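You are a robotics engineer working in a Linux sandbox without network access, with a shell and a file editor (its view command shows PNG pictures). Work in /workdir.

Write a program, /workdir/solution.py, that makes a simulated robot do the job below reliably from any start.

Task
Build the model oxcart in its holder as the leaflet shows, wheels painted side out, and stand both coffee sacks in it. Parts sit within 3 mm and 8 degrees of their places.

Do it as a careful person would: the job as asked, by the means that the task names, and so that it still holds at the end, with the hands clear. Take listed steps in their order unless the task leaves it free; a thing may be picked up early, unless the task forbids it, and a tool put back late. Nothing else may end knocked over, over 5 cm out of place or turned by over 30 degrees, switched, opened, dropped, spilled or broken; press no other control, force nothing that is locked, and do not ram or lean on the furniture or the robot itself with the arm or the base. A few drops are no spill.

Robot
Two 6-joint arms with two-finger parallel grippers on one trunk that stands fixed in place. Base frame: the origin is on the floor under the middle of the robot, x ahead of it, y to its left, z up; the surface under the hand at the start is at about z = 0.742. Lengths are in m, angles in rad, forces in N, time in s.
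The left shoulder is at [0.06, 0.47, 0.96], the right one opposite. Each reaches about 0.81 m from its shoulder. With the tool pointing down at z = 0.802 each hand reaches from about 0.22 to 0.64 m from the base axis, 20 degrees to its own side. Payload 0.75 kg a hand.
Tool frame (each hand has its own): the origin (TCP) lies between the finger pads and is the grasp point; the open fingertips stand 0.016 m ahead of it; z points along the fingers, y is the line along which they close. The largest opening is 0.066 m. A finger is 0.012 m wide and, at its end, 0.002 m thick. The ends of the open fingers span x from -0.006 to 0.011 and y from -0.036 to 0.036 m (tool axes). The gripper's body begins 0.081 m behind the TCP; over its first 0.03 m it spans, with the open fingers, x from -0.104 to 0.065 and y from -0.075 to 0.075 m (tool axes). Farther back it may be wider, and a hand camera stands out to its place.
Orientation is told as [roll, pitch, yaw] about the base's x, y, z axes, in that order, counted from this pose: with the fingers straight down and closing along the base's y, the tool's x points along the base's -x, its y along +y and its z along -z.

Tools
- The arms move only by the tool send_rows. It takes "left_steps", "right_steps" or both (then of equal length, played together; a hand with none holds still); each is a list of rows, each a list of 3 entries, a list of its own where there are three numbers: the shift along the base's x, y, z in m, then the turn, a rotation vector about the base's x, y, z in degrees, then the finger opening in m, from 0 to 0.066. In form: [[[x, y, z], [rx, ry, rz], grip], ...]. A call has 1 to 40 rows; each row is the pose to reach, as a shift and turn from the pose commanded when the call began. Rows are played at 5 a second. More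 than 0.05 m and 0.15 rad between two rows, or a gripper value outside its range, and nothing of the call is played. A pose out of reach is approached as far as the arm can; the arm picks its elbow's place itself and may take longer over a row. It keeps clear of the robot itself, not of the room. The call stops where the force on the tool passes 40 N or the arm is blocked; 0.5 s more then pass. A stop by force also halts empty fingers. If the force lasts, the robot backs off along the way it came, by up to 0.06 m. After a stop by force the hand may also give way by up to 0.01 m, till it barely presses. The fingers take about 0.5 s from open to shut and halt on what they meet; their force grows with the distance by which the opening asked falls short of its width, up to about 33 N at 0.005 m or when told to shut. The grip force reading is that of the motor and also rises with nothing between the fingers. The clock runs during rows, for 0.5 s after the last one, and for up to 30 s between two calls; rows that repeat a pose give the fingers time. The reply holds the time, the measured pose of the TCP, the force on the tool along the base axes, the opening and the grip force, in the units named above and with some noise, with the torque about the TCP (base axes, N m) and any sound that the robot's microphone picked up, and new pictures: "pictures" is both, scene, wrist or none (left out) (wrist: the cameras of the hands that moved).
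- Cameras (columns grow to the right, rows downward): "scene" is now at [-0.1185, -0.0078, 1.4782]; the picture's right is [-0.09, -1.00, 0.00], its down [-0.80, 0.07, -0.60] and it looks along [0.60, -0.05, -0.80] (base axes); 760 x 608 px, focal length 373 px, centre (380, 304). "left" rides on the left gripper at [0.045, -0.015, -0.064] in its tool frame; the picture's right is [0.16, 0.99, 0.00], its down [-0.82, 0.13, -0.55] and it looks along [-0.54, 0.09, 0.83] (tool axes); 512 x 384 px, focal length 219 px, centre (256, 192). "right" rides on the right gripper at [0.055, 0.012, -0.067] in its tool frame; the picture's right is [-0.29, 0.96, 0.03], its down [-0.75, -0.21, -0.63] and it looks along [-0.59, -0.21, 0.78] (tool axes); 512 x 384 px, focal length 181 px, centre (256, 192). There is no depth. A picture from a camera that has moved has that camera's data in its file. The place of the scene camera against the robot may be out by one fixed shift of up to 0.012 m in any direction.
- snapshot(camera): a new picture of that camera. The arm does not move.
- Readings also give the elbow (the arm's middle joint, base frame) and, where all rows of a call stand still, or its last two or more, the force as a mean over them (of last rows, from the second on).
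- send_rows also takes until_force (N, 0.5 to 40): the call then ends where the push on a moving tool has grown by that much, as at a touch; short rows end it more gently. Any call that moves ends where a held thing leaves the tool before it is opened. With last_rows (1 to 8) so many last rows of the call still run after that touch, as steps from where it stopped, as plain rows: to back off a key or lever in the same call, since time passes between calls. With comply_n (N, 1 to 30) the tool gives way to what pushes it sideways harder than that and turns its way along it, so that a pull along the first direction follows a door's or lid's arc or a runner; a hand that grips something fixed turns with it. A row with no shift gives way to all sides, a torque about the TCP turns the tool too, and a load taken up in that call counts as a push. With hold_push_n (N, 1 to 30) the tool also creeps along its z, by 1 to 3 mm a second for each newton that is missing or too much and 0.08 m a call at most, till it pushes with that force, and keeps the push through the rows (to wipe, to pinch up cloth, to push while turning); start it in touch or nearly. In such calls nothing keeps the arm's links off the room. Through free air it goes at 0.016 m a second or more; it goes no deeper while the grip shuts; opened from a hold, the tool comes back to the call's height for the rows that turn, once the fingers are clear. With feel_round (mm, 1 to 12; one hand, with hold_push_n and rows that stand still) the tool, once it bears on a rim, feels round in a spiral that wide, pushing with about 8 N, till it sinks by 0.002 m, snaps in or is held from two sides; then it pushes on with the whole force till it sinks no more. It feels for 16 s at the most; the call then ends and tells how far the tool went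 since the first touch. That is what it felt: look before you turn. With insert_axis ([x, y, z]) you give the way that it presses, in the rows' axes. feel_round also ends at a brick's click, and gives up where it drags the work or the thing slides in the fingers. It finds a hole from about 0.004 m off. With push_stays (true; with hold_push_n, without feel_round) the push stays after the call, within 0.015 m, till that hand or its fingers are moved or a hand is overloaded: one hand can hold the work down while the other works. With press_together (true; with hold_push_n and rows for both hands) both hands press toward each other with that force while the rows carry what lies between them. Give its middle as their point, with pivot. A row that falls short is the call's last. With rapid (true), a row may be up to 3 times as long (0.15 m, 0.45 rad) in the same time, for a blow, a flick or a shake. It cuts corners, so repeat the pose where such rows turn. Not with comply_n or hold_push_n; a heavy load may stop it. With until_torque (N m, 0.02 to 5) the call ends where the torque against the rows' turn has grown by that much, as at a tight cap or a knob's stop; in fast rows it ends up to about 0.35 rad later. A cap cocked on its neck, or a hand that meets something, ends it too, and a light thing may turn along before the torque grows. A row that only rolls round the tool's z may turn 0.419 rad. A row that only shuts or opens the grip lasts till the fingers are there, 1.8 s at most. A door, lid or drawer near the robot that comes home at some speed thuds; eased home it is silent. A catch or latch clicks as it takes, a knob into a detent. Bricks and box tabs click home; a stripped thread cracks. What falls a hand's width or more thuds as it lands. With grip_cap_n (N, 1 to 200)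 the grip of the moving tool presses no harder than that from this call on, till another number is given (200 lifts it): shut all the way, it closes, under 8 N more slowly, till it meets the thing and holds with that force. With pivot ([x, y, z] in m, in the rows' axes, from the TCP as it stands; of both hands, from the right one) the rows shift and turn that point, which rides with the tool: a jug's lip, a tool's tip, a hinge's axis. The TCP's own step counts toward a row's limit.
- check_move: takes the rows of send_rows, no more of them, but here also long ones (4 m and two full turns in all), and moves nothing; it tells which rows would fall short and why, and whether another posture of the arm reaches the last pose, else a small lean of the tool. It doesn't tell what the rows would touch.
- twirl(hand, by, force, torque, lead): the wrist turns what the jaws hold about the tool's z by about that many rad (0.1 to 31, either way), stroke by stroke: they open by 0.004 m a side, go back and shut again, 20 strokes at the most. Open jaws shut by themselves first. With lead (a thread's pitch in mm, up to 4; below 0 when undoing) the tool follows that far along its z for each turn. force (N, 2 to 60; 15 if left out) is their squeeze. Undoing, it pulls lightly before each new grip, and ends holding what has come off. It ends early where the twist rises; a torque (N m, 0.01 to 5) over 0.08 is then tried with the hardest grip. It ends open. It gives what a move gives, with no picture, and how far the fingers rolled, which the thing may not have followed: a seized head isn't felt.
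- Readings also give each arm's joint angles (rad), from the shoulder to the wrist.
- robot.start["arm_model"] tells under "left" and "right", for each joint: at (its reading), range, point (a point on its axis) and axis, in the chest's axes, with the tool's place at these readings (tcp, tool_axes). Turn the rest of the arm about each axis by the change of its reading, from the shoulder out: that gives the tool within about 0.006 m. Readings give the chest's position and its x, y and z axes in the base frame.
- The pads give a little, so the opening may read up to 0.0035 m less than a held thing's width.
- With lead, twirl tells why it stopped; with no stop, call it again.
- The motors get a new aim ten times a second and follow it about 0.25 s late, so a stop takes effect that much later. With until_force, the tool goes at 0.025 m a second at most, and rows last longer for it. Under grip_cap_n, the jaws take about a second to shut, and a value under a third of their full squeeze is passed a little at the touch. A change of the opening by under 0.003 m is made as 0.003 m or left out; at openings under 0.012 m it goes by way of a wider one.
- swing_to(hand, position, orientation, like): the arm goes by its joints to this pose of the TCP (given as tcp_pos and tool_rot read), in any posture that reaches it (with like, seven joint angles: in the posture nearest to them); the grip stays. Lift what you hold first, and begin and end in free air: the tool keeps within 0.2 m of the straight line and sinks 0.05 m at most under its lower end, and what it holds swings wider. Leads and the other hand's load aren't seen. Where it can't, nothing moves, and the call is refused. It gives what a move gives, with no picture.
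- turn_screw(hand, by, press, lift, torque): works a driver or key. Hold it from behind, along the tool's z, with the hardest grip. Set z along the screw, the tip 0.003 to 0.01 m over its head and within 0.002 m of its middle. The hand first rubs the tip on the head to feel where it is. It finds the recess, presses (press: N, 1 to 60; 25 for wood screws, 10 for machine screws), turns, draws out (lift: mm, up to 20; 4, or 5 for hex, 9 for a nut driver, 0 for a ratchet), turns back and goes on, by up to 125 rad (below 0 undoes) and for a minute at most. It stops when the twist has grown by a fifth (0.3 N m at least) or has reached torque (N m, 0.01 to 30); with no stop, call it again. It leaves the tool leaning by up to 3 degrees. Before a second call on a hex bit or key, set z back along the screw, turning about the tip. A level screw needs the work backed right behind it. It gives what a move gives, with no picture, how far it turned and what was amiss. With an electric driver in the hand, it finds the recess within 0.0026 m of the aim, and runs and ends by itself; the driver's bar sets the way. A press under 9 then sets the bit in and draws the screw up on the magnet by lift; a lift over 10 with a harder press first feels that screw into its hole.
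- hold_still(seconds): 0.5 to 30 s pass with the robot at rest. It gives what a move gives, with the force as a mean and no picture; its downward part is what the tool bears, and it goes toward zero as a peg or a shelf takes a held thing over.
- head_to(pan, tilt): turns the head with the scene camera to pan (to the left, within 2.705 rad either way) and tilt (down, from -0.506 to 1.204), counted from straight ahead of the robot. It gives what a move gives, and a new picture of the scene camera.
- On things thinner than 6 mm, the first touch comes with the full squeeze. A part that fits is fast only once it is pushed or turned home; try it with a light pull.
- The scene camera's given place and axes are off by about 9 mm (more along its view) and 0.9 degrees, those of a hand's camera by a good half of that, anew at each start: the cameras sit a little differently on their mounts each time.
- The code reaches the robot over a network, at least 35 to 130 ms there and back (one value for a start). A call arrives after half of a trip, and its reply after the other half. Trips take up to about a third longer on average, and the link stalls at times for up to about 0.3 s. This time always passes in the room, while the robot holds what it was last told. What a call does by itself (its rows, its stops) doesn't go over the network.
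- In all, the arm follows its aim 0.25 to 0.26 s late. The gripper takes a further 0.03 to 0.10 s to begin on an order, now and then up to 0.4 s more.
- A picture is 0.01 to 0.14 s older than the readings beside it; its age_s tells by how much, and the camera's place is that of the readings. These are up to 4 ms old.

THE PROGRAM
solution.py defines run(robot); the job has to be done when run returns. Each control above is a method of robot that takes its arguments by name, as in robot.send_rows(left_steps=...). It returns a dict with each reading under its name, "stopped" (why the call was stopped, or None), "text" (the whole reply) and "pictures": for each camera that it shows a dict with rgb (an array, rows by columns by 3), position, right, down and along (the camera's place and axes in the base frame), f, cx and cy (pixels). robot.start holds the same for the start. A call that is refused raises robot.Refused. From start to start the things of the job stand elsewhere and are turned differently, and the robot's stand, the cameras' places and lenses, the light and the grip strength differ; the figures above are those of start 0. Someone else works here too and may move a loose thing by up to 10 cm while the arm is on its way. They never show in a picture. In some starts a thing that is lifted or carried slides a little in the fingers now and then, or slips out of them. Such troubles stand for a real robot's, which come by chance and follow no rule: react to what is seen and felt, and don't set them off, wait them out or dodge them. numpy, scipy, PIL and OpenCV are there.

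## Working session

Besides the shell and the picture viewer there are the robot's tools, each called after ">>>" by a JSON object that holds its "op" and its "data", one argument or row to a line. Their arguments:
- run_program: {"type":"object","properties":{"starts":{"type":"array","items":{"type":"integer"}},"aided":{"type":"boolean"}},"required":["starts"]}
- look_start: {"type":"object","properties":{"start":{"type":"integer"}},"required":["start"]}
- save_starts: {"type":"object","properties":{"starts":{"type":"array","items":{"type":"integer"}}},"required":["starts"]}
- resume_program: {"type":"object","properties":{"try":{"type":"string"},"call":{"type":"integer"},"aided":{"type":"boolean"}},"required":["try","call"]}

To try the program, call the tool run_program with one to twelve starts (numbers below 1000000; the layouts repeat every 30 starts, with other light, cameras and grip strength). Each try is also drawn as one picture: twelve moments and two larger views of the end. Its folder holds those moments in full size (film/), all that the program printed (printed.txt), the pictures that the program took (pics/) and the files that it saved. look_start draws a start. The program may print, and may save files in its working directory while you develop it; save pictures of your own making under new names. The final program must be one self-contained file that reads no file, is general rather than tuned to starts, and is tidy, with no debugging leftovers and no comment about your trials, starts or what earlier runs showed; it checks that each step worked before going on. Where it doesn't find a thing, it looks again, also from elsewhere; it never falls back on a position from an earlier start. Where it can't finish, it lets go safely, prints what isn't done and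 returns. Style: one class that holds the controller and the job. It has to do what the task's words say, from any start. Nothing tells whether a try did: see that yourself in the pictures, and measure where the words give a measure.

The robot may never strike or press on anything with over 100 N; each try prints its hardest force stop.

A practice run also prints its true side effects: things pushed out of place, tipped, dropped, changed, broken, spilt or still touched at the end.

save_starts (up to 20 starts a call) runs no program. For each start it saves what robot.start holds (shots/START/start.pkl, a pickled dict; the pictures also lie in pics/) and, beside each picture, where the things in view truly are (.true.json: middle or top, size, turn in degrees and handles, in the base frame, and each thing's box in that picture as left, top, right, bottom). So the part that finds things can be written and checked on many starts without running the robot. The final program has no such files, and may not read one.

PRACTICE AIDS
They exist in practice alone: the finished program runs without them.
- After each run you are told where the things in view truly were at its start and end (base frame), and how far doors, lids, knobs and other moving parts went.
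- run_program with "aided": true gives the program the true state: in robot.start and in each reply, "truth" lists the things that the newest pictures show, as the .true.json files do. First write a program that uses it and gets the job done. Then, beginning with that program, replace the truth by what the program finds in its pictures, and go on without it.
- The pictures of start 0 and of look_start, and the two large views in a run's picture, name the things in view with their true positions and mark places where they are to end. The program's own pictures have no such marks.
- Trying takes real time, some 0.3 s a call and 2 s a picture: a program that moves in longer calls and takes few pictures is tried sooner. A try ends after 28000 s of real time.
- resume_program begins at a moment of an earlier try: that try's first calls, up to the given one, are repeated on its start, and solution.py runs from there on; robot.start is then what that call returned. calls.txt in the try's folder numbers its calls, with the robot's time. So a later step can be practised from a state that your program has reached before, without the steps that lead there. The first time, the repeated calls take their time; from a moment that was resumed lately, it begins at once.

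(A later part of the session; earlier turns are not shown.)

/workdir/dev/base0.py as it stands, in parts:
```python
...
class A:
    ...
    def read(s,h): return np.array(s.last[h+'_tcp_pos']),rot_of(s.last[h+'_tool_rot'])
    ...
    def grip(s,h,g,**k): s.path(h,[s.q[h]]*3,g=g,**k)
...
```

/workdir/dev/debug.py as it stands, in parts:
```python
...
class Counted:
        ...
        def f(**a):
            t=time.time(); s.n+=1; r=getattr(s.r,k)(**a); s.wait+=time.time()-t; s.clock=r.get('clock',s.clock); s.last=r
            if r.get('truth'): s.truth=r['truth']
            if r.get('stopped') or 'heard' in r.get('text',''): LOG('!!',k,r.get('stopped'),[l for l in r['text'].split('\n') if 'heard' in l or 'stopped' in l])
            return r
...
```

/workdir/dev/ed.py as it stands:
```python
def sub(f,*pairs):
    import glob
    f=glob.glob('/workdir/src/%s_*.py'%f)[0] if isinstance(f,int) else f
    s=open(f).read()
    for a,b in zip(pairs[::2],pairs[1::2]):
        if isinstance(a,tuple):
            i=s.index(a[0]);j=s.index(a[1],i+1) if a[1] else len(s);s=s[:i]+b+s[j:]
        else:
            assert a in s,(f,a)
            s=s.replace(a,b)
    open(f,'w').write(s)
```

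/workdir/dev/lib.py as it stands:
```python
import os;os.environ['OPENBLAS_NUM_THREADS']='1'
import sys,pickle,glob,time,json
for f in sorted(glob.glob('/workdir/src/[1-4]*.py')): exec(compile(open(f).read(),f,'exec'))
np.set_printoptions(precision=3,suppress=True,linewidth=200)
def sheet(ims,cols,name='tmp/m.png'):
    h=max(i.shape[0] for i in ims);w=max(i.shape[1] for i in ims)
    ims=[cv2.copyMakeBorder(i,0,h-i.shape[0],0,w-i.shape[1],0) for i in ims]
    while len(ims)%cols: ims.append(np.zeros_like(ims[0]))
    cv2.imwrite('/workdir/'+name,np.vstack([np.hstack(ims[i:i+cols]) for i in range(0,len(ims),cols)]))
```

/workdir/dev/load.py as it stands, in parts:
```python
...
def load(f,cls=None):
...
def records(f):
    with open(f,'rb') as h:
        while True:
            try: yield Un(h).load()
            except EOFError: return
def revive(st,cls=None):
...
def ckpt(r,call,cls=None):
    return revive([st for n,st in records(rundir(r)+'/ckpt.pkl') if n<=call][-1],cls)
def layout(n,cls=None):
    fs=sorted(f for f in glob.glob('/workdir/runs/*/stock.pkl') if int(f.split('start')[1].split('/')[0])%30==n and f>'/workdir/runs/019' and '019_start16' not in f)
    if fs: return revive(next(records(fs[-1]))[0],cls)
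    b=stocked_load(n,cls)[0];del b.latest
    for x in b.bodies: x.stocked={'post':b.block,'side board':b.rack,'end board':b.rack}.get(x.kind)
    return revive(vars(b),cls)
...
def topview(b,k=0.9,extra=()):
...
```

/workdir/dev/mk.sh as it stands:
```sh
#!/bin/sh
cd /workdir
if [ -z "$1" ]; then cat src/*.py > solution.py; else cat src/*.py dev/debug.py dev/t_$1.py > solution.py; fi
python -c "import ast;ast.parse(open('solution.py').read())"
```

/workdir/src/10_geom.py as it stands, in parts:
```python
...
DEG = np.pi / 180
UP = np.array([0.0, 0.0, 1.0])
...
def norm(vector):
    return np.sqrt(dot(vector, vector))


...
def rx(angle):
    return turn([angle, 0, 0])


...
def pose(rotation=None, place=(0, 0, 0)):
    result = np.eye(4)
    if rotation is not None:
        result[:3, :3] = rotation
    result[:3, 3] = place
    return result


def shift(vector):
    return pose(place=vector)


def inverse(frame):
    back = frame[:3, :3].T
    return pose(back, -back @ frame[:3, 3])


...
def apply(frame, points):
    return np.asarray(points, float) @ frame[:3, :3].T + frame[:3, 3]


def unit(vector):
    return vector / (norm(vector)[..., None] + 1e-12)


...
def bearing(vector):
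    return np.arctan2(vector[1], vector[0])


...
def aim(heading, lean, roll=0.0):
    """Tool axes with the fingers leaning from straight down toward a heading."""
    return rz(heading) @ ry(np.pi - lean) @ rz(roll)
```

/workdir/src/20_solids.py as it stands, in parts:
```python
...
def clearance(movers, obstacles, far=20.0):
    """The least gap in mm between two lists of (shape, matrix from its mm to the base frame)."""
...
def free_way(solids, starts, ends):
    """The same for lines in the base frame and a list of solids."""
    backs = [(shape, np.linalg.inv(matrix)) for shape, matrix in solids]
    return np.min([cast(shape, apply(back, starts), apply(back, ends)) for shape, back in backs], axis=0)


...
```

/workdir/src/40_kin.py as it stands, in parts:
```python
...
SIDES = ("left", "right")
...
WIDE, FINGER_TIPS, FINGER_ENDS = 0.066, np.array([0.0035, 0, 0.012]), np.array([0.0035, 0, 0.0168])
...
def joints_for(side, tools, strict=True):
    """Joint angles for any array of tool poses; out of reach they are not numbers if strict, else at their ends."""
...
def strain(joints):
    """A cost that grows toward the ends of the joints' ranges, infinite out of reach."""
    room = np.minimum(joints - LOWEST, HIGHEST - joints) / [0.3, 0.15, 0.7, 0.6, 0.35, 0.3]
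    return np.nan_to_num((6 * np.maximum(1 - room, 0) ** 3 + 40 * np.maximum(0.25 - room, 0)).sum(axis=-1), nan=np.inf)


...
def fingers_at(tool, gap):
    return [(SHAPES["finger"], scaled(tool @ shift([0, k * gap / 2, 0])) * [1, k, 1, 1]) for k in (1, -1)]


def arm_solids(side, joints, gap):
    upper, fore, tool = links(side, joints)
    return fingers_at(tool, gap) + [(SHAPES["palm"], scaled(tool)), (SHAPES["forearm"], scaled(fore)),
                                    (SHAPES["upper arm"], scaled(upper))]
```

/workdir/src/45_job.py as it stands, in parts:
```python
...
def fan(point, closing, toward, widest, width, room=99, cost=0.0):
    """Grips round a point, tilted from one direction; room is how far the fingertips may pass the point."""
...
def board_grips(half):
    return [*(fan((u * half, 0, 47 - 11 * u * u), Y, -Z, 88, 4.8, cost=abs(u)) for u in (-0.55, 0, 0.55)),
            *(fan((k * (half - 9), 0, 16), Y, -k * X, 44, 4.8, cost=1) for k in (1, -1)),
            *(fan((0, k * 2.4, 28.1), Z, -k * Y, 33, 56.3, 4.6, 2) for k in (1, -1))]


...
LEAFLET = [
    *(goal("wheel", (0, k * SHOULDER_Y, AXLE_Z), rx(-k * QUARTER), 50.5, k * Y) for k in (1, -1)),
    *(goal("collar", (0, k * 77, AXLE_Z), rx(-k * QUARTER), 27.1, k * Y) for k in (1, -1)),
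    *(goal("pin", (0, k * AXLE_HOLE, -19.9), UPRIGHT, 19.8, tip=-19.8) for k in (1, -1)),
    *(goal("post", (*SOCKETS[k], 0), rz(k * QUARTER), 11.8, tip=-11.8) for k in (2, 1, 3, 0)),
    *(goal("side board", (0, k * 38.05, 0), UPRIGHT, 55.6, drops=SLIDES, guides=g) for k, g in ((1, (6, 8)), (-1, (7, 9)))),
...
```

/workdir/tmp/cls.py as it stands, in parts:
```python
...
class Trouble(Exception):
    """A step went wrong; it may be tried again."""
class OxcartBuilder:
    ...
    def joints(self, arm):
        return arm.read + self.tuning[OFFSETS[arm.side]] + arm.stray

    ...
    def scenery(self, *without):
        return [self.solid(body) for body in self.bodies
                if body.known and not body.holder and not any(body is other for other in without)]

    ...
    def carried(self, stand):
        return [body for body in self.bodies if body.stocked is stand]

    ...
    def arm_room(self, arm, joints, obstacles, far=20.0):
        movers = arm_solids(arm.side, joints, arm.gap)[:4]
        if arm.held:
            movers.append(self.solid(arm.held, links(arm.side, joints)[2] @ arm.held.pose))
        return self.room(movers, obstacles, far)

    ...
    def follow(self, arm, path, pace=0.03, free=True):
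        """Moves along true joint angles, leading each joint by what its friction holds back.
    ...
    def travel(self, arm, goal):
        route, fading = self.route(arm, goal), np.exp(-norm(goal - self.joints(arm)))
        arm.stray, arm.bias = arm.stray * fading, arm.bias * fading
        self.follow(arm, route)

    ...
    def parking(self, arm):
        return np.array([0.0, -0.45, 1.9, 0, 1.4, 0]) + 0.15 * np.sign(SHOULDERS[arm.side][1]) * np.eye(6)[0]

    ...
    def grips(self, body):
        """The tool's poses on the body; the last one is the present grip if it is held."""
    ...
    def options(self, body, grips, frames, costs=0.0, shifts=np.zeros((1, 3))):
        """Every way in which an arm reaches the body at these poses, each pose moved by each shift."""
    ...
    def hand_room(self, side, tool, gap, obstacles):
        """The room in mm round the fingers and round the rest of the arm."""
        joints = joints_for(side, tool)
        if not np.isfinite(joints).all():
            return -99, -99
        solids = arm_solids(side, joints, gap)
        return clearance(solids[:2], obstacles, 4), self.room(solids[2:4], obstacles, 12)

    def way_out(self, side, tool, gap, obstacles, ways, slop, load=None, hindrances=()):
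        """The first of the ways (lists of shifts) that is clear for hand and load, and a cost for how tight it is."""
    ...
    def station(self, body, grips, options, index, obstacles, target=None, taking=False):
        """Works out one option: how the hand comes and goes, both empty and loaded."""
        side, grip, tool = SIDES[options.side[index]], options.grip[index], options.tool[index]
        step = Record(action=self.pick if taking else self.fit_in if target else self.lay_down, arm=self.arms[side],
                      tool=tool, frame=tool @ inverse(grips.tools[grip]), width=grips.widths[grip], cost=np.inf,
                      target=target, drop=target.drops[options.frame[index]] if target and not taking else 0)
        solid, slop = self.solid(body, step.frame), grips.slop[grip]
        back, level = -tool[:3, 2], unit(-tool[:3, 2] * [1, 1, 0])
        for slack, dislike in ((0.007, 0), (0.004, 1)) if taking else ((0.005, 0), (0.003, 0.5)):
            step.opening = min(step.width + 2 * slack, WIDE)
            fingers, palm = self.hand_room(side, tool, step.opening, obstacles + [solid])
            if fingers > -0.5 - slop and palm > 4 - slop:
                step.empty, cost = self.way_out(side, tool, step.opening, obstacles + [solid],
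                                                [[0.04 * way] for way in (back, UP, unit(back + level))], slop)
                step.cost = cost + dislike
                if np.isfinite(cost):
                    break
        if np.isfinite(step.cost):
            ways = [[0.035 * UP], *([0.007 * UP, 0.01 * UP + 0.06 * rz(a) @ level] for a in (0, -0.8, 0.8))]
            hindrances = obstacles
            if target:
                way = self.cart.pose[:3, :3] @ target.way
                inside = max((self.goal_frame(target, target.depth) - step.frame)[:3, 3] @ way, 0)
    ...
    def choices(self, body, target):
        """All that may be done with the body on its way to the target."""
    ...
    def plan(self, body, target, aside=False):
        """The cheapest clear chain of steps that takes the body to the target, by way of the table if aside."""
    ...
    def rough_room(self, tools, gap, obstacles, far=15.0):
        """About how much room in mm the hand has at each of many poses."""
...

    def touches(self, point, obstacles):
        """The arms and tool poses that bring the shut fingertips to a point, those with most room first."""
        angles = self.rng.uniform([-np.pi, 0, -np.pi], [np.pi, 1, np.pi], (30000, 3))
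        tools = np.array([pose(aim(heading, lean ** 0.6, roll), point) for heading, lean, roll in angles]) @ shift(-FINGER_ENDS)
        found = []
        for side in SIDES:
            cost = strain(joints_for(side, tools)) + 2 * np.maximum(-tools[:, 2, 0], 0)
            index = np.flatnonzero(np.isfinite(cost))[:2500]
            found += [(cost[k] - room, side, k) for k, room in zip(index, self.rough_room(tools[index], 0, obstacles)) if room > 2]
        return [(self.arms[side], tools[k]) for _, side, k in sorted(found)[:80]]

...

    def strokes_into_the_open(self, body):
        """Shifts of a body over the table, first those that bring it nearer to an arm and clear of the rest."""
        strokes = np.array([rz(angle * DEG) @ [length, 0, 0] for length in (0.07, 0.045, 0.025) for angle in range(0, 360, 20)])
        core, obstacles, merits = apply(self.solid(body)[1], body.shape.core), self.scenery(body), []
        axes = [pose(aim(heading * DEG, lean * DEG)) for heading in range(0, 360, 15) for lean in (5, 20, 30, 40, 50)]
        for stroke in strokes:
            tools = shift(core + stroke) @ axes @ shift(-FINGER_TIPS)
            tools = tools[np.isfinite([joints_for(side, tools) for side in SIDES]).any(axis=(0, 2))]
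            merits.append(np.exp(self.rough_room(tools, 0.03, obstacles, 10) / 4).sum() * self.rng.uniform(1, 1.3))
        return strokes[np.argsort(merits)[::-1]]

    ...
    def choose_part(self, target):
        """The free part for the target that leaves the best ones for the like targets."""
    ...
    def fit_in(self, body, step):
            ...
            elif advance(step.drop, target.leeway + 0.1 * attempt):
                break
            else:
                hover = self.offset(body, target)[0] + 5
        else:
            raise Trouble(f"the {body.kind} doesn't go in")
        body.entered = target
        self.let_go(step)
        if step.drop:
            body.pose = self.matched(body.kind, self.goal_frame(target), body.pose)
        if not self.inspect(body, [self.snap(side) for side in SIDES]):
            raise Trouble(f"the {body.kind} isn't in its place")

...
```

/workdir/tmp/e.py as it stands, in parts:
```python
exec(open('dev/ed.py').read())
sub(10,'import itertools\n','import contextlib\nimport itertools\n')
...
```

View /workdir/tmp/m.png

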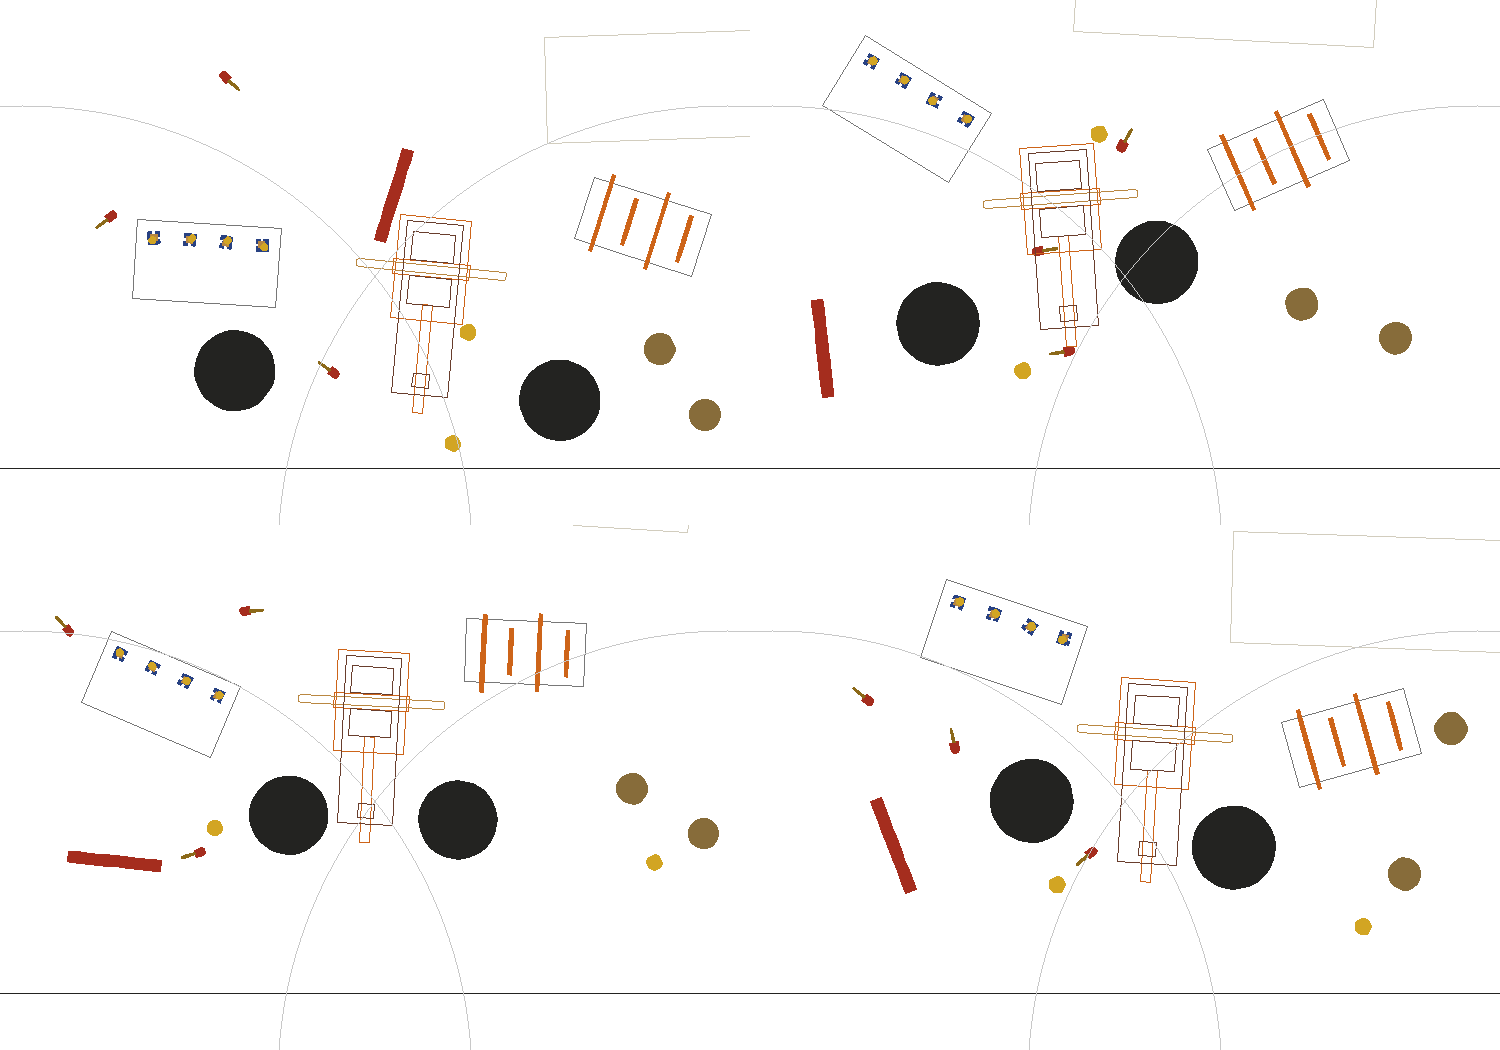

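```bash
cd /workdir && python - <<'E'
exec(open('dev/ed.py').read())
sub(45,"""            *(fan((0, k * 2.4, 28.1), Z, -k * Y, 33, 56.3, 4.6, 2) for k in (1, -1))]""",
"""            *(fan((0, k * 2.4, 28.1), Z, -k * Y, 33, 56.3, 4.6, 2) for k in (1, -1)),
            *(fan((0, -k * 3, 28.1), rx(k * 9 * DEG) @ Z, rx(k * 9 * DEG) @ Y * -k, 5.5, 56.3, cost=3) for k in (1, -1))]""")
sub(70,("    def touches(self","    def strokes_into_the_open"),'''    def touches(self, tools, stroke, obstacles):
        """The arms and tool poses from which the shut hand can make a stroke, those with most room first."""
        found = []
        for side in SIDES:
            cost = sum(strain(joints_for(side, shift(way) @ tools)) / 2 for way in (0, stroke)) + 2 * np.maximum(-tools[:, 2, 0], 0)
            index = np.flatnonzero(np.isfinite(cost))[:800]
            rooms = np.minimum(*(self.rough_room(shift(way) @ tools[index], 0, obstacles) for way in (0, stroke)))
            found += [(cost[k] - room, side, k) for k, room in zip(index, rooms) if room > 2]
        return [(self.arms[side], tools[k]) for _, side, k in sorted(found)[:12]]

    def plan_drag(self, body, strokes):
        """How the shut fingers can draw a body over the table by one of the strokes, the earlier the better."""
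        group = [body] + self.carried(body)
        solid, obstacles, others = self.solid(body), self.scenery(body), self.scenery(*group)
        points = apply(solid[1], body.shape.core + np.outer((0, 50, -50) if body.kind == "yoke" else 0, X))
        points[:, 2] = apply(solid[1], body.shape.corners)[:, 2].min() + (0.011 if body.shape.radius > 40 else 0.003)
        hooked = body.kind == "collar" and abs(body.pose[2, 2]) > 0.9
        angles = self.rng.uniform([-np.pi, 0, -np.pi], [np.pi, 1, np.pi], (20000, 3))
        axes = np.array([pose(aim(heading, lean ** 0.6, roll)) for heading, lean, roll in angles]) @ shift(-FINGER_ENDS)
        for stroke, point in itertools.product(strokes, points):
            if clearance([(body.shape, shift(u * stroke + 0.003 * UP) @ solid[1]) for u in np.linspace(0.2, 1, 5)], others, 1) < 0:
                continue
            behind = 0 if hooked else 0.207 - 0.2 * free_way([solid], point - 0.2 * unit(stroke), [point])[0]
            for arm, tool in self.touches(shift(point - behind * unit(stroke)) @ axes, stroke, others):
                for _ in range(0 if hooked else 20):
                    if clearance(fingers_at(tool, 0), [self.solid(other) for other in group], 4) < 3:
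                        tool = shift(-0.003 * unit(stroke)) @ tool
                ways = [[0.008 * UP, 0.008 * UP + 0.03 * way] for way in (UP, -tool[:3, 2], unit(stroke))]
                empty = self.way_out(arm.side, tool, 0, obstacles, ways, 1.5)[0]
                if empty and self.way_out(arm.side, tool, 0, others, [[stroke, *(stroke + empty)]], 1.5)[0]:
                    return Record(action=self.drag, arm=arm, tool=tool, frame=body.pose, stroke=stroke, empty=empty, cost=0)
        raise Trouble("no way to reach the " + body.kind)

''')
E
timeout 560 python dev/fake.py 26 8; grep "PLAN 1[23]" tmp/fake/26/log.txt;  grep "DRAG\|PLAN 14" tmp/fake/8/log.txt; cat tmp/a.txt
```

```text
26 []: wh wh co co pi pi po po po po si si en*** FAILED en*** FAILED too many troubles305 998 80
8 []: (drag)yo~ co~ wh wh co co pi pi po po po*** FAILED po po si si en en yo pi sa sa 552 1939 209
[2 9s] DRAG yoke dR-47 [539.4, -25.4, 741.9] [-7.8, 44.3, 0.0]
[9 33s] PLAN 14 yoke aside pL11!3>lL11>pL0>fL0 [531.6, 18.9, 741.9]
[16 56s] PLAN 14 yoke aside lL11>pL0>fL0 [531.6, 18.9, 776.9]
[365 1216s] PLAN 14 yoke  pL0>fL0 [375.0, 100.0, 739.2]
[372 1235s] PLAN 14 yoke  fL0 [375.0, 100.0, 774.2]
9 []: (drag)co~ wh wh co co pi pi po po po po si si en*** FAILED en*** FAILED too many troubles357 1204 98
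10 []: co~ co~ wh wh co co pi pi po po po po si si en en yo pi sa sa 490 1711 159
11 []: wh wh co co pi pi po po po po si si en en yo pi sa sa 534 1886 98
```

```bash
cd /workdir && grep -v "offset\|  gap" tmp/fake/8/log.txt | grep -B4 -A6 "FAILED" | cut -c1-120; cat > tmp/t.py <<'E'
exec(open('/workdir/dev/load.py').read())
for n in range(30):
    if n!=16: b=layout(n);print(n,np.round(b.cart.pose[:3,3]*1e3),round(bearing(b.cart.pose[:,0])/DEG),round(b.tuning[0],2),end='; ')
for n in (26,9):
    b=ckpt(f'tmp/fake/{n}',9999);body=[x for x in b.bodies if x.kind=='end board'][0];t=LEAFLET[12]
    c=b.choices(body,t);f=c.fit;print('\n',n,len(f.cost),len(c.grips.tools))
    for i in np.argsort(f.cost)[:60]:
        s=b.station(body,c.grips,f,i,b.scenery(body),t)
        if f.frame[i]>=3: print(SIDES[f.side[i]][0],f.grip[i],s.drop,round(f.cost[i],1),round(s.cost,1),np.round(b.hand_room(SIDES[f.side[i]],f.tool[i],s.opening,b.scenery(body)),1),end='; ')
E
python tmp/t.py
```

```text
[234 763s] PLAN 8 post  fL22 [386.7, -33.2, 850.3]
[237 774s] TROUBLE no clear way
[238 775s] PLAN 8 post  fL22 [386.7, -33.2, 850.3]
[241 787s] TROUBLE no clear way
[242 788s] FAILED post
[242 788s] PLAN 8 post  fL22 [386.7, -33.2, 850.3]
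[252 820s] DONE post
[252 820s] PLAN 9 post  pL32>fL33 [473.7, 150.7, 765.9]
[260 841s] PLAN 9 post  fL33 [473.7, 150.7, 800.9]
[269 870s] DONE post
[269 870s] PLAN 10 side board  pR11>fR11 [515.5, -302.5, 749.9]
0 [543. -21. 829.] 1 1.03; 1 [458.  36. 812.] 6 0.93; 2 [509.  87. 825.] -4 1.02; 3 [502. -52. 829.] 7 1.05; 4 [485. -58. 817.] 6 0.98; 5 [469.  85. 816.] -5 0.97; 6 [509. -68. 833.] 7 1.03; 7 [516.  64. 820.] 4 1.0; 8 [441. -75. 823.] -5 0.96; 9 [553. -60. 819.] 6 1.03; 10 [471.  34. 815.] -1 0.97; 11 [579.  27. 820.] 7 0.97; 12 [508. 106. 831.] 1 0.97; 13 [542.  52. 823.] -1 1.01; 14 [534.  15. 835.] 1 1.07; 15 [492.  23. 823.] 4 0.95; 17 [548.  -7. 822.] 3 0.97; 18 [503.  -4. 815.] -6 0.98; 19 [550.  13. 825.] 5 0.94; 20 [452.  10. 813.] 3 0.92; 21 [513. -59. 821.] -3 0.96; 22 [533. -21. 827.] 4 1.02; 23 [535.  86. 825.] 4 0.99; 24 [525. -83. 830.] -5 1.02; 25 [454. 100. 815.] -5 0.96; 26 [564.   5. 826.] -3 0.94; 27 [522. -40. 825.] -4 0.99; 28 [518. -51. 832.] -2 0.99; 29 [519.  26. 834.] -1 1.04; 
 26 108 174
l 143 34 6.4 inf [ -5.6 -13.5]; l 157 34 6.4 inf [ -5.6 -13.5]; l 156 34 6.4 inf [ -2.2 -12. ]; l 142 34 6.4 inf [ -2.2 -12. ]; r 149 34 6.7 inf [ -9.3 -14.5]; r 163 34 6.7 inf [ -9.3 -14.5]; r 162 34 6.9 inf [ -9.3 -14.5]; r 148 34 6.9 inf [ -9.3 -14.5]; l 171 34 7.3 inf [-1.9 -9.6]; l 167 34 7.3 inf [-1.9 -9.6]; l 157 42 7.3 inf [ -5.7 -13.5]; l 143 42 7.3 inf [ -5.7 -13.5]; l 156 42 7.3 inf [ -2.2 -12. ]; l 142 42 7.3 inf [ -2.2 -12. ]; l 166 34 7.5 inf [ 4.  -4.8]; l 170 34 7.5 inf [ 4.  -4.8]; r 163 42 7.7 inf [-11.2 -14.2]; r 149 42 7.7 inf [-11.2 -14.2]; r 160 34 7.7 inf [ -5.6 -13.7]; r 146 34 7.7 inf [ -5.6 -13.7]; r 162 42 7.8 inf [-11.2 -14.2]; r 148 42 7.8 inf [-11.2 -14.2]; 
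 9 112 174
r 159 34 6.3 inf [ 2.9 -4.4]; r 145 34 6.3 inf [ 2.9 -4.4]; r 144 34 6.3 inf [ 2.9 -4.4]; r 158 34 6.3 inf [ 2.9 -4.4]; r 156 34 6.6 inf [  1.2 -16.9]; r 142 34 6.6 inf [  1.2 -16.9]; 
```

```bash
cd /workdir && python - <<'E'
exec(open('dev/ed.py').read())
sub(45,"(0, -k * 3, 28.1), rx(k * 9 * DEG) @ Z, rx(k * 9 * DEG) @ Y * -k","(0, -k * 5, 28.1), rx(k * 14 * DEG) @ Z, rx(k * 14 * DEG) @ Y * -k")
E
cat > tmp/t.py <<'E'
exec(open('/workdir/dev/load.py').read())
for n in (26,9,11,17):
    b=[revive(st) for c,st in records(f'tmp/fake/{n}/ckpt.pkl') if sum(bool(x.home) for x in st['bodies'])==12][0];t=LEAFLET[12];body=b.choose_part(t)
    c=b.choices(body,t);f=c.fit;print('\n',n,len(f.cost),len(c.grips.tools))
    for i in np.argsort(f.cost):
        s=b.station(body,c.grips,f,i,b.scenery(body),t)
        if s.cost<99: print(SIDES[f.side[i]][0],f.grip[i],s.drop,round(f.cost[i],1),round(s.cost,1),np.round(b.hand_room(SIDES[f.side[i]],f.tool[i],s.opening,b.scenery(body)),1),end='; ')
    try: print([(s.action.__name__,s.arm.side,round(s.cost,1)) for s in b.plan(body,t)])
    except Trouble as e: print(e)
b=ckpt('tmp/fake/8',238)
for a in b.arms.values(): print(a.side,b.joints(a),b.arm_room(a,b.joints(a),b.obstacles(a)),b.tool(a)[:3,3])
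E
python tmp/t.py; sed -n '/^22[5-9]/,/^245/p' tmp/fake/8/moves.txt | cut -c1-60
```

```text
 26 112 174
no way to bring the end board

 9 112 174
no way to bring the end board

 11 100 174
l 96 42 10.2 0.0 [ 4 12]; l 5 42 10.2 0.0 [ 4 12]; l 2 42 10.9 0.0 [ 4 12]; l 99 42 10.9 0.0 [ 4 12]; l 5 34 11.7 0.0 [ 4 12]; l 96 34 11.7 0.0 [ 4 12]; l 97 42 11.8 0.0 [ 4 12]; l 4 42 11.8 0.0 [ 4 12]; l 3 42 13.2 0.0 [ 4 12]; l 98 42 13.2 0.0 [ 4 12]; l 97 34 13.8 0.0 [ 4 12]; l 4 34 13.8 0.0 [ 4 12]; l 99 34 14.8 0.0 [ 4 12]; l 2 34 14.8 0.0 [ 4 12]; l 96 24 15.4 0.0 [ 3.6 12. ]; l 5 24 15.4 0.0 [ 3.6 12. ]; l 97 24 17.1 0.0 [ 4 12]; l 4 24 17.1 0.0 [ 4 12]; l 3 34 17.4 0.0 [ 4 12]; l 98 34 17.4 0.0 [ 4 12]; l 99 24 20.5 0.0 [ 3.2 12. ]; l 2 24 20.5 0.0 [ 3.2 12. ]; [('pick', 'right', 0.0), ('hand_over', 'left', 0.0), ('fit_in', 'left', 0.0)]

 17 184 174
l 96 24 7.6 0.0 [ 3.6 12. ]; l 5 24 7.6 0.0 [ 3.6 12. ]; l 5 34 8.1 0.0 [ 4 12]; l 96 34 8.1 0.0 [ 4 12]; l 99 34 8.4 0.0 [ 4 12]; l 2 34 8.4 0.0 [ 4 12]; l 2 42 8.6 0.0 [ 4 12]; l 99 42 8.6 0.0 [ 4 12]; l 97 34 8.6 0.0 [ 4 12]; l 4 34 8.6 0.0 [ 4 12]; l 96 42 8.7 0.0 [ 4 12]; l 5 42 8.7 0.0 [ 4 12]; l 97 24 8.7 0.0 [ 4 12]; l 4 24 8.7 0.0 [ 4 12]; l 98 42 8.9 0.0 [ 4 12]; l 3 42 8.9 0.0 [ 4 12]; l 97 42 9.2 0.0 [ 4 12]; l 4 42 9.2 0.0 [ 4 12]; l 98 34 10.4 0.0 [ 4 12]; l 3 34 10.4 0.0 [ 4 12]; l 99 24 13.0 0.0 [ 3.2 12. ]; l 2 24 13.0 0.0 [ 3.2 12. ]; [('pick', 'right', 0.0), ('hand_over', 'left', 0.0), ('fit_in', 'left', 0.0)]
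left [-0.9   0.72  1.04 -0.29  1.11 -2.28] 14.783491678464229 [ 0.39 -0.03  0.9 ]
right [ 0.71  0.38  2.01  1.69  0.43 -2.09] 16.88208873759023 [ 0.39 -0.08  0.87]
225 r - go [-91.3, -390.4, 167.1] err [-0.0, 0.0, 0.1] q [0.
227 l - go [139.8, -336.6, -247.8] err [-0.0, 0.0, -0.0] q [
228 l - 0.008 True go [0.8, 8.4, -20.3] err [0.0, -0.0, 0.0]
229 l - 0.008 True go [0.6, 6.9, -16.6] err [-0.0, 0.0, -0.0
231 l pos 0.008 False go [0.0, 0.0, 35.0] err [0.0, -0.0, 0.
232 l pos go [-89.0, -215.6, 49.5] err [0.0, -0.0, 0.0] q [-
233 r - go [50.4, 432.0, -230.0] err [-0.0, -0.0, -0.0] q [0
235 r - go [-50.4, -432.0, 229.9] err [-0.0, 0.0, 0.1] q [-0
236 l pos go [-0.0, 0.0, -0.0] err [0.0, -0.0, 0.0] q [0.0, 
237 r - go [50.4, 432.0, -230.0] err [-0.0, -0.0, -0.0] q [0
239 r - go [-50.4, -432.0, 229.9] err [-0.0, 0.0, 0.1] q [0.
240 l pos go [-0.0, 0.0, -0.0] err [0.0, -0.0, 0.0] q [0.0, 
241 r - go [50.4, 432.0, -230.0] err [-0.0, -0.0, -0.0] q [0
243 r - go [-50.4, -432.0, 229.9] err [-0.0, 0.0, 0.1] q [-0
244 l pos go [-0.0, 0.0, -0.0] err [0.0, -0.0, 0.0] q [0.0, 
245 r - go [50.4, 432.0, -230.0] err [-0.0, -0.0, -0.0] q [-
```

```bash
cd /workdir && cat > tmp/t.py <<'E'
exec(open('/workdir/dev/load.py').read())
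for n in (26,9):
    b=[revive(st) for c,st in records(f'tmp/fake/{n}/ckpt.pkl') if sum(bool(x.home) for x in st['bodies'])==12][0];t=LEAFLET[12];body=b.choose_part(t)
    c=b.choices(body,t);f=c.fit;print('\n',n,len(f.cost),len(c.grips.tools))
    for i in np.argsort(f.cost):
        if f.grip[i]>=166 and f.frame[i]>=3 and f.grip[i]<170:
            s=b.station(body,c.grips,f,i,b.scenery(body),t);side=SIDES[f.side[i]];S=arm_solids(side,joints_for(side,f.tool[i]),s.opening)
            print(side[0],f.grip[i],s.drop,round(f.cost[i],1),round(s.cost,1),np.round(b.hand_room(SIDES[f.side[i]],f.tool[i],s.opening,b.scenery(body)),1),[(k,x.kind,round(g,1)) for k in range(4) for x in b.bodies if x is not body and (g:=clearance([S[k]],[b.solid(x)]))<6],(inverse(b.cart.pose)@f.tool[i])[:3,2])
E
python tmp/t.py; cat tmp/a.txt | tail -4
```

```text
 26 112 174
l 167 34 7.3 inf [-1.9 -3.3] [(0, 'side board', -1.9), (2, 'cart', 5.5), (2, 'post', -3.3), (2, 'side board', 1.7)] [ 0.97 -0.1  -0.24]
l 166 34 7.3 inf [ 4.  -1.8] [(1, 'side board', 4.1), (2, 'cart', 5.7), (2, 'post', -1.8)] [ 0.97 -0.1  -0.24]
l 166 42 8.3 inf [3.8 3.1] [(1, 'side board', 3.8), (2, 'post', 3.1)] [ 0.97 -0.1  -0.24]
l 167 42 8.4 inf [-1.9 -3.2] [(0, 'side board', -1.9), (2, 'post', -3.2), (2, 'side board', 1.8)] [ 0.97 -0.1  -0.24]
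r 168 34 10.9 inf [-1.9 -3.5] [(1, 'side board', -1.9), (2, 'cart', 5.5), (2, 'post', -3.5), (2, 'side board', 1.7)] [ 0.97  0.1  -0.24]
r 168 42 11.8 inf [-1.9 -3.5] [(1, 'side board', -1.9), (2, 'post', -3.5), (2, 'side board', 1.8)] [ 0.97  0.1  -0.24]
r 169 42 11.8 inf [3.8 2.9] [(0, 'side board', 3.8), (2, 'post', 2.9)] [ 0.97  0.1  -0.24]
r 169 34 15.8 inf [ 4.  -1.8] [(0, 'side board', 4.1), (2, 'cart', 5.7), (2, 'post', -1.8)] [ 0.97  0.1  -0.24]

 9 112 174
r 168 34 7.3 inf [ 1.5 -1. ] [(1, 'side board', 1.5), (2, 'post', -1.0), (2, 'side board', 4.2)] [ 0.97  0.1  -0.24]
r 169 34 7.3 inf [4.  0.9] [(2, 'post', 0.9)] [ 0.97  0.1  -0.24]
r 167 34 7.3 inf [ 1.5 -1. ] [(0, 'side board', 1.5), (2, 'post', -1.0), (2, 'side board', 4.3)] [ 0.97 -0.1  -0.24]
r 166 34 7.3 inf [4.  1.1] [(2, 'post', 1.1)] [ 0.97 -0.1  -0.24]
r 168 42 8.3 inf [ 1.5 -1. ] [(1, 'side board', 1.5), (2, 'post', -1.0), (2, 'side board', 4.3)] [ 0.97  0.1  -0.24]
r 167 42 8.3 inf [ 1.5 -1. ] [(0, 'side board', 1.5), (2, 'post', -1.0), (2, 'side board', 4.3)] [ 0.97 -0.1  -0.24]
r 169 42 8.3 inf [4.  5.4] [(2, 'post', 5.4)] [ 0.97  0.1  -0.24]
r 166 42 8.3 inf [4.  5.5] [(2, 'post', 5.5)] [ 0.97 -0.1  -0.24]
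9 []: (drag)co~ wh wh co co pi pi po po po po si si en*** FAILED en*** FAILED too many troubles357 1204 98
10 []: co~ co~ wh wh co co pi pi po po po po si si en en yo pi sa sa 490 1711 159
11 []: wh wh co co pi pi po po po po si si en en yo pi sa sa 534 1886 98
```

```bash
cd /workdir && python - <<'E'
exec(open('dev/ed.py').read())
sub(45,"Y * -k, 5.5, 56.3","Y * -k, 0, 56.3")
sub(50,"""        route, fading = self.route(arm, goal), np.exp(-norm(goal - self.joints(arm)))
""","""        try:
            route = self.route(arm, goal)
        except Trouble:
            self.follow(arm, self.route(arm, self.parking(arm)))
            route = self.route(arm, goal)
        fading = np.exp(-norm(goal - self.joints(arm)))
""")
E
cat >> tmp/t.py <<'E'
    try: print([(s.action.__name__,s.arm.side,round(s.cost,1)) for s in b.plan(body,t)])
    except Trouble as e: print(e)
E
python tmp/t.py; ps aux | grep -c fake.py; grep -v "offset\|  gap" tmp/fake/12/log.txt | tail -8
```

```text
 26 94 170
l 168 34 9.9 inf [3.4 0.7] [(1, 'side board', 3.4), (2, 'post', 0.7), (2, 'post', 5.5)] [ 0.97 -0.   -0.24]
l 166 34 9.9 inf [3.4 0.7] [(1, 'side board', 3.4), (2, 'post', 0.7), (2, 'post', 5.5)] [ 0.97 -0.   -0.24]
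l 168 42 10.1 inf [4.  5.1] [(1, 'side board', 4.0), (2, 'post', 5.1)] [ 0.97 -0.   -0.24]
l 166 42 10.1 inf [4.  5.1] [(1, 'side board', 4.0), (2, 'post', 5.1)] [ 0.97 -0.   -0.24]
l 167 34 10.1 inf [3.5 0.9] [(0, 'side board', 3.5), (2, 'post', 5.5), (2, 'post', 0.9)] [ 0.97 -0.   -0.24]
l 169 34 10.1 inf [3.5 0.9] [(0, 'side board', 3.5), (2, 'post', 5.5), (2, 'post', 0.9)] [ 0.97 -0.   -0.24]
l 167 42 11.2 inf [3.6 5. ] [(0, 'side board', 3.6), (2, 'post', 5.0)] [ 0.97 -0.   -0.24]
l 169 42 11.2 inf [3.6 5. ] [(0, 'side board', 3.6), (2, 'post', 5.0)] [ 0.97 -0.   -0.24]
no way to bring the end board

 9 92 170
r 167 34 7.2 2.2 [4.  4.1] [(2, 'post', 4.1)] [ 0.97 -0.   -0.24]
r 166 34 7.2 inf [4.  3.9] [(2, 'post', 3.9)] [ 0.97 -0.   -0.24]
r 169 34 7.2 2.2 [4.  4.1] [(2, 'post', 4.1)] [ 0.97 -0.   -0.24]
r 168 34 7.2 inf [4.  3.9] [(2, 'post', 3.9)] [ 0.97 -0.   -0.24]
r 166 42 8.2 1.0 [4.  8.6] [] [ 0.97 -0.   -0.24]
r 167 42 8.2 0.9 [4.  8.9] [] [ 0.97 -0.   -0.24]
r 168 42 8.2 1.0 [4.  8.6] [] [ 0.97 -0.   -0.24]
r 169 42 8.2 0.9 [4.  8.9] [] [ 0.97 -0.   -0.24]
[('pick', 'right', 0.0), ('hand_over', 'left', 0.0), ('hand_over', 'right', 0.0), ('fit_in', 'right', 2.2)]
2
[292 957s] PLAN 12 end board  hL-45>fL-22 [523.4, -129.7, 792.0]
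[301 984s] PLAN 12 end board  fL-22 [337.3, -188.9, 831.3]
[321 1056s] DONE end board
[321 1056s] PLAN 13 end board  pR44>fR44 [528.0, -207.3, 757.0]
[328 1074s] PLAN 13 end board  fR44 [528.0, -207.3, 791.9]
[346 1147s] DONE end board
[346 1147s] PLAN 14 yoke  pL11>fL11 [297.7, 515.9, 748.1]
[353 1164s] PLAN 14 yoke  fL11 [297.7, 515.9, 783.0]
```

```bash
cd /workdir && python - <<'E'
exec(open('dev/ed.py').read())
sub(45,"(0, -k * 5, 28.1), rx(k * 14 * DEG) @ Z, rx(k * 14 * DEG) @ Y * -k","(0, -k * 6.5, 28.1), rx(k * 17 * DEG) @ Z, rx(k * 17 * DEG) @ Y * -k")
E
python tmp/t.py | grep -v "^. 16[789]"; for i in $(seq 50); do pgrep -f dev/fake.py >/dev/null || break; sleep 10; done; cat tmp/a.txt | tail -n +4; dev/mk.sh job
```

```text
 26 92 170
l 166 34 9.9 inf [3.6 4.2] [(1, 'side board', 3.6), (2, 'post', 4.2)] [ 0.96 -0.   -0.29]
l 166 42 10.2 inf [3.4 6.7] [(1, 'side board', 3.4)] [ 0.96 -0.   -0.29]
no way to bring the end board

 9 92 170
r 166 34 7.2 1.3 [4.  7.5] [] [ 0.96 -0.   -0.29]
r 166 42 8.2 0.9 [4.  9.3] [] [ 0.96 -0.   -0.29]
[('pick', 'right', 0.0), ('hand_over', 'left', 0.0), ('hand_over', 'right', 0.0), ('fit_in', 'right', 1.3)]
12 []: (drag)pi~ pi~ wh wh co co pi pi po po po po si si en en yo pi sa sa 544 1914 137
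13 []: co~ co~ pi~ wh wh co co pi pi po po*** FAILED po po po si si en en yo pi sa sa 547 1894 154
14 []: co~ co~ pi~ wh wh co co pi pi po po po po si si en en yo pi sa sa 565 1971 186
28 []: co~ co~ wh (drag)wh co co pi pi po po*** FAILED po*** FAILED po too many troubles229 739 68
```

```bash
cd /workdir && grep -h "TROUBLE" tmp/fake/13/log.txt tmp/fake/28/log.txt | cut -d' ' -f3- | uniq -c; cat > tmp/t.py <<'E'
exec(open('/workdir/dev/load.py').read())
for n in (26,):
    b=[revive(st) for c,st in records(f'tmp/fake/{n}/ckpt.pkl') if sum(bool(x.home) for x in st['bodies'])==12][0];t=LEAFLET[12];body=b.choose_part(t)
    c=b.choices(body,t);f=c.fit
    for i in np.argsort(f.cost):
        if f.grip[i]==166 and f.frame[i]>=3:
            s=b.station(body,c.grips,f,i,b.scenery(body),t);side=SIDES[f.side[i]];print(s.empty,getattr(s,'loaded',0),joints_for(side,s.tool))
            for w in (-s.tool[:3,2],UP): print([np.round(b.hand_room(side,shift(w*u)@s.tool,s.opening,b.scenery(body)),1) for u in (.003,.01,.02,.03,.04)])
b=ckpt('tmp/fake/28',999)
for a in b.arms.values(): print(a.side,b.joints(a),b.arm_room(a,b.joints(a),b.obstacles(a)),b.tool(a)[:3,3])
E
python tmp/t.py; tail -8 tmp/fake/28/moves.txt | cut -c1-50
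```

```text
     10 TROUBLE no way to bring the post
None 0 [-0.9   1.16  0.69  1.41  0.82 -0.1 ]
[array([3.6, 4.2]), array([3.7, 4.6]), array([3.7, 6.7]), array([1.1, 6.7]), array([-1.4, 10.3])]
[array([3.8, 6.7]), array([3.2, 6.7]), array([3.2, 6.7]), array([3.5, 6.7]), array([4. , 7.4])]
None 0 [-0.9   1.14  0.69  1.4   0.82 -0.08]
[array([3.3, 6.7]), array([3.3, 6.7]), array([3.7, 6.7]), array([1.2, 6.7]), array([-1.4, 11.5])]
[array([3.2, 6.7]), array([3.3, 6.7]), array([3.2, 6.7]), array([4. , 6.7]), array([ 4., 11.])]
left [ 0.15 -0.45  1.9  -0.    1.4   0.  ] 20.0 [0.34 0.51 1.1 ]
right [ 0.91  0.85  0.85 -0.72  1.22  0.06] 20.0 [ 0.54 -0.06  0.92]
221 r - go [-239.8, -380.2, 196.3] err [-0.0, 0.0,
222 l - go [39.3, 77.1, 65.2] err [0.0, -0.0, 0.0]
223 l - go [-30.4, -54.1, -34.0] err [0.0, -0.0, 0
224 l - go [-3.2, -16.1, 9.3] err [0.0, -0.0, 0.0]
225 l - go [-185.4, 556.8, 167.0] err [-0.0, -0.0,
227 r - go [245.8, 347.6, -205.1] err [-0.0, -0.0,
228 r - go [-22.9, 22.1, 65.2] err [-0.0, -0.0, 0.
229 r - go [-23.1, 77.4, -37.3] err [0.0, 0.0, 0.0
```

```bash
cd /workdir && python - <<'E'
exec(open('dev/ed.py').read())
sub(70,"""                step.empty, cost = self.way_out(side, tool, step.opening, obstacles + [solid],
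                                                [[0.04 * way] for way in (back, UP, unit(back + level))], slop)
""","""                step.empty, cost = self.way_out(side, tool, step.opening, obstacles + [solid], ways[:3 if taking else 4], slop)
""","""        back, level = -tool[:3, 2], unit(-tool[:3, 2] * [1, 1, 0])
""","""        back, level = -tool[:3, 2], unit(-tool[:3, 2] * [1, 1, 0])
        ways = [[0.04 * back], [0.04 * UP], [0.04 * unit(back + level)], [0.018 * back, 0.018 * back + 0.04 * UP]]
""")
sub(75,"""        if step.drop:
            body.pose""","""        if step.drop:
            body.pose""")
E
for n in 13 28; do grep -v "offset\|  gap" tmp/fake/$n/log.txt | grep "post" | uniq -f2 | cut -c1-110; done; cat > tmp/t.py <<'E'
exec(open('/workdir/dev/load.py').read())
ims=[]
for n in (13,28):
    b=[revive(st) for c,st in records(f'tmp/fake/{n}/ckpt.pkl') if sum(bool(x.home) for x in st['bodies'])==7][0];ims.append(topview(b,.75))
    for body in [x for x in b.bodies if x.kind=='post' and not x.home]:
        g=b.grips(body);f=b.options(body,g,[body.pose]);print(body.pose[:3,3],len(f.cost))
        for i in np.argsort(f.cost)[:6]:
            s=b.station(body,g,f,i,b.scenery(body),None,True);side=SIDES[f.side[i]];S=arm_solids(side,joints_for(side,f.tool[i]),s.opening)
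            print('  ',side[0],round(f.cost[i],1),round(s.cost,1),[(k,x.kind,round(gg,1)) for k in range(4) for x in b.bodies if x is not body and (gg:=clearance([S[k]],[b.solid(x)]))<4],f.tool[i][:3,2])
            if s.cost<99: break
cv2.imwrite('tmp/m.png',np.hstack(ims))
E
python tmp/t.py
```

```text
[179 546s] PLAN 6 post  pL44>fL44 [714.0, 271.4, 763.2]
[187 569s] PLAN 6 post  fL44 [714.0, 271.4, 798.3]
[205 638s] DONE post
[205 638s] TROUBLE no way to bring the post
[205 638s] FAILED post
[205 638s] PLAN 7 post  pL55>fL55 [655.7, 354.7, 763.3]
[212 658s] PLAN 7 post  fL55 [655.7, 354.7, 798.3]
[220 680s] DONE post
[220 680s] PLAN 8 post  pL34>fL33 [684.7, 312.5, 763.1]
[228 706s] PLAN 8 post  fL33 [684.7, 312.5, 798.1]
[236 733s] DONE post
[236 733s] PLAN 9 post  pL55>fL55 [742.8, 229.8, 763.0]
[244 754s] PLAN 9 post  fL55 [742.8, 229.8, 798.0]
[252 782s] DONE post
[168 530s] PLAN 6 post  pL55>fL55 [634.0, 169.3, 773.7]
[175 548s] PLAN 6 post  fL55 [634.0, 169.3, 808.6]
[194 626s] DONE post
[194 626s] TROUBLE no way to bring the post
[194 626s] FAILED post
[194 626s] TROUBLE no way to bring the post
[194 626s] FAILED post
[194 626s] PLAN 7 post  pL55>hR-47>fR-55 [648.8, 121.5, 773.4]
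[202 648s] PLAN 7 post  hR-43>fR-55 [648.8, 121.5, 808.4]
[210 669s] PLAN 7 post  fR-55 [323.3, 100.2, 836.0]
[229 739s] DONE post
[229 739s] TROUBLE no way to bring the post
[0.66 0.35 0.76] 50
   l 0.0 0.0 [] [ 0.22 -0.29 -0.93]
[0.68 0.31 0.76] 41
   l 0.1 0.0 [] [ 0.32 -0.45 -0.83]
[0.74 0.23 0.76] 5
   l 2.0 inf [(2, 'post', -2.3)] [ 0.59 -0.7  -0.41]
   l 2.1 inf [(2, 'post', -14.9)] [ 0.53 -0.62 -0.58]
   l 2.3 inf [(2, 'block', -12.3), (2, 'post', -15.3), (2, 'post', -0.4)] [ 0.59 -0.7  -0.41]
   l 2.5 inf [(2, 'post', -2.4)] [ 0.53 -0.62 -0.58]
   l 14.5 inf [(0, 'post', 3.7), (2, 'block', 3.9), (2, 'post', -14.5), (2, 'post', -10.6)] [ 0.63 -0.74 -0.23]
[0.65 0.12 0.77] 23
   l 0.5 0.0 [] [ 0.21 -0.79 -0.58]
[0.66 0.07 0.77] 0
[0.68 0.03 0.77] 0
```

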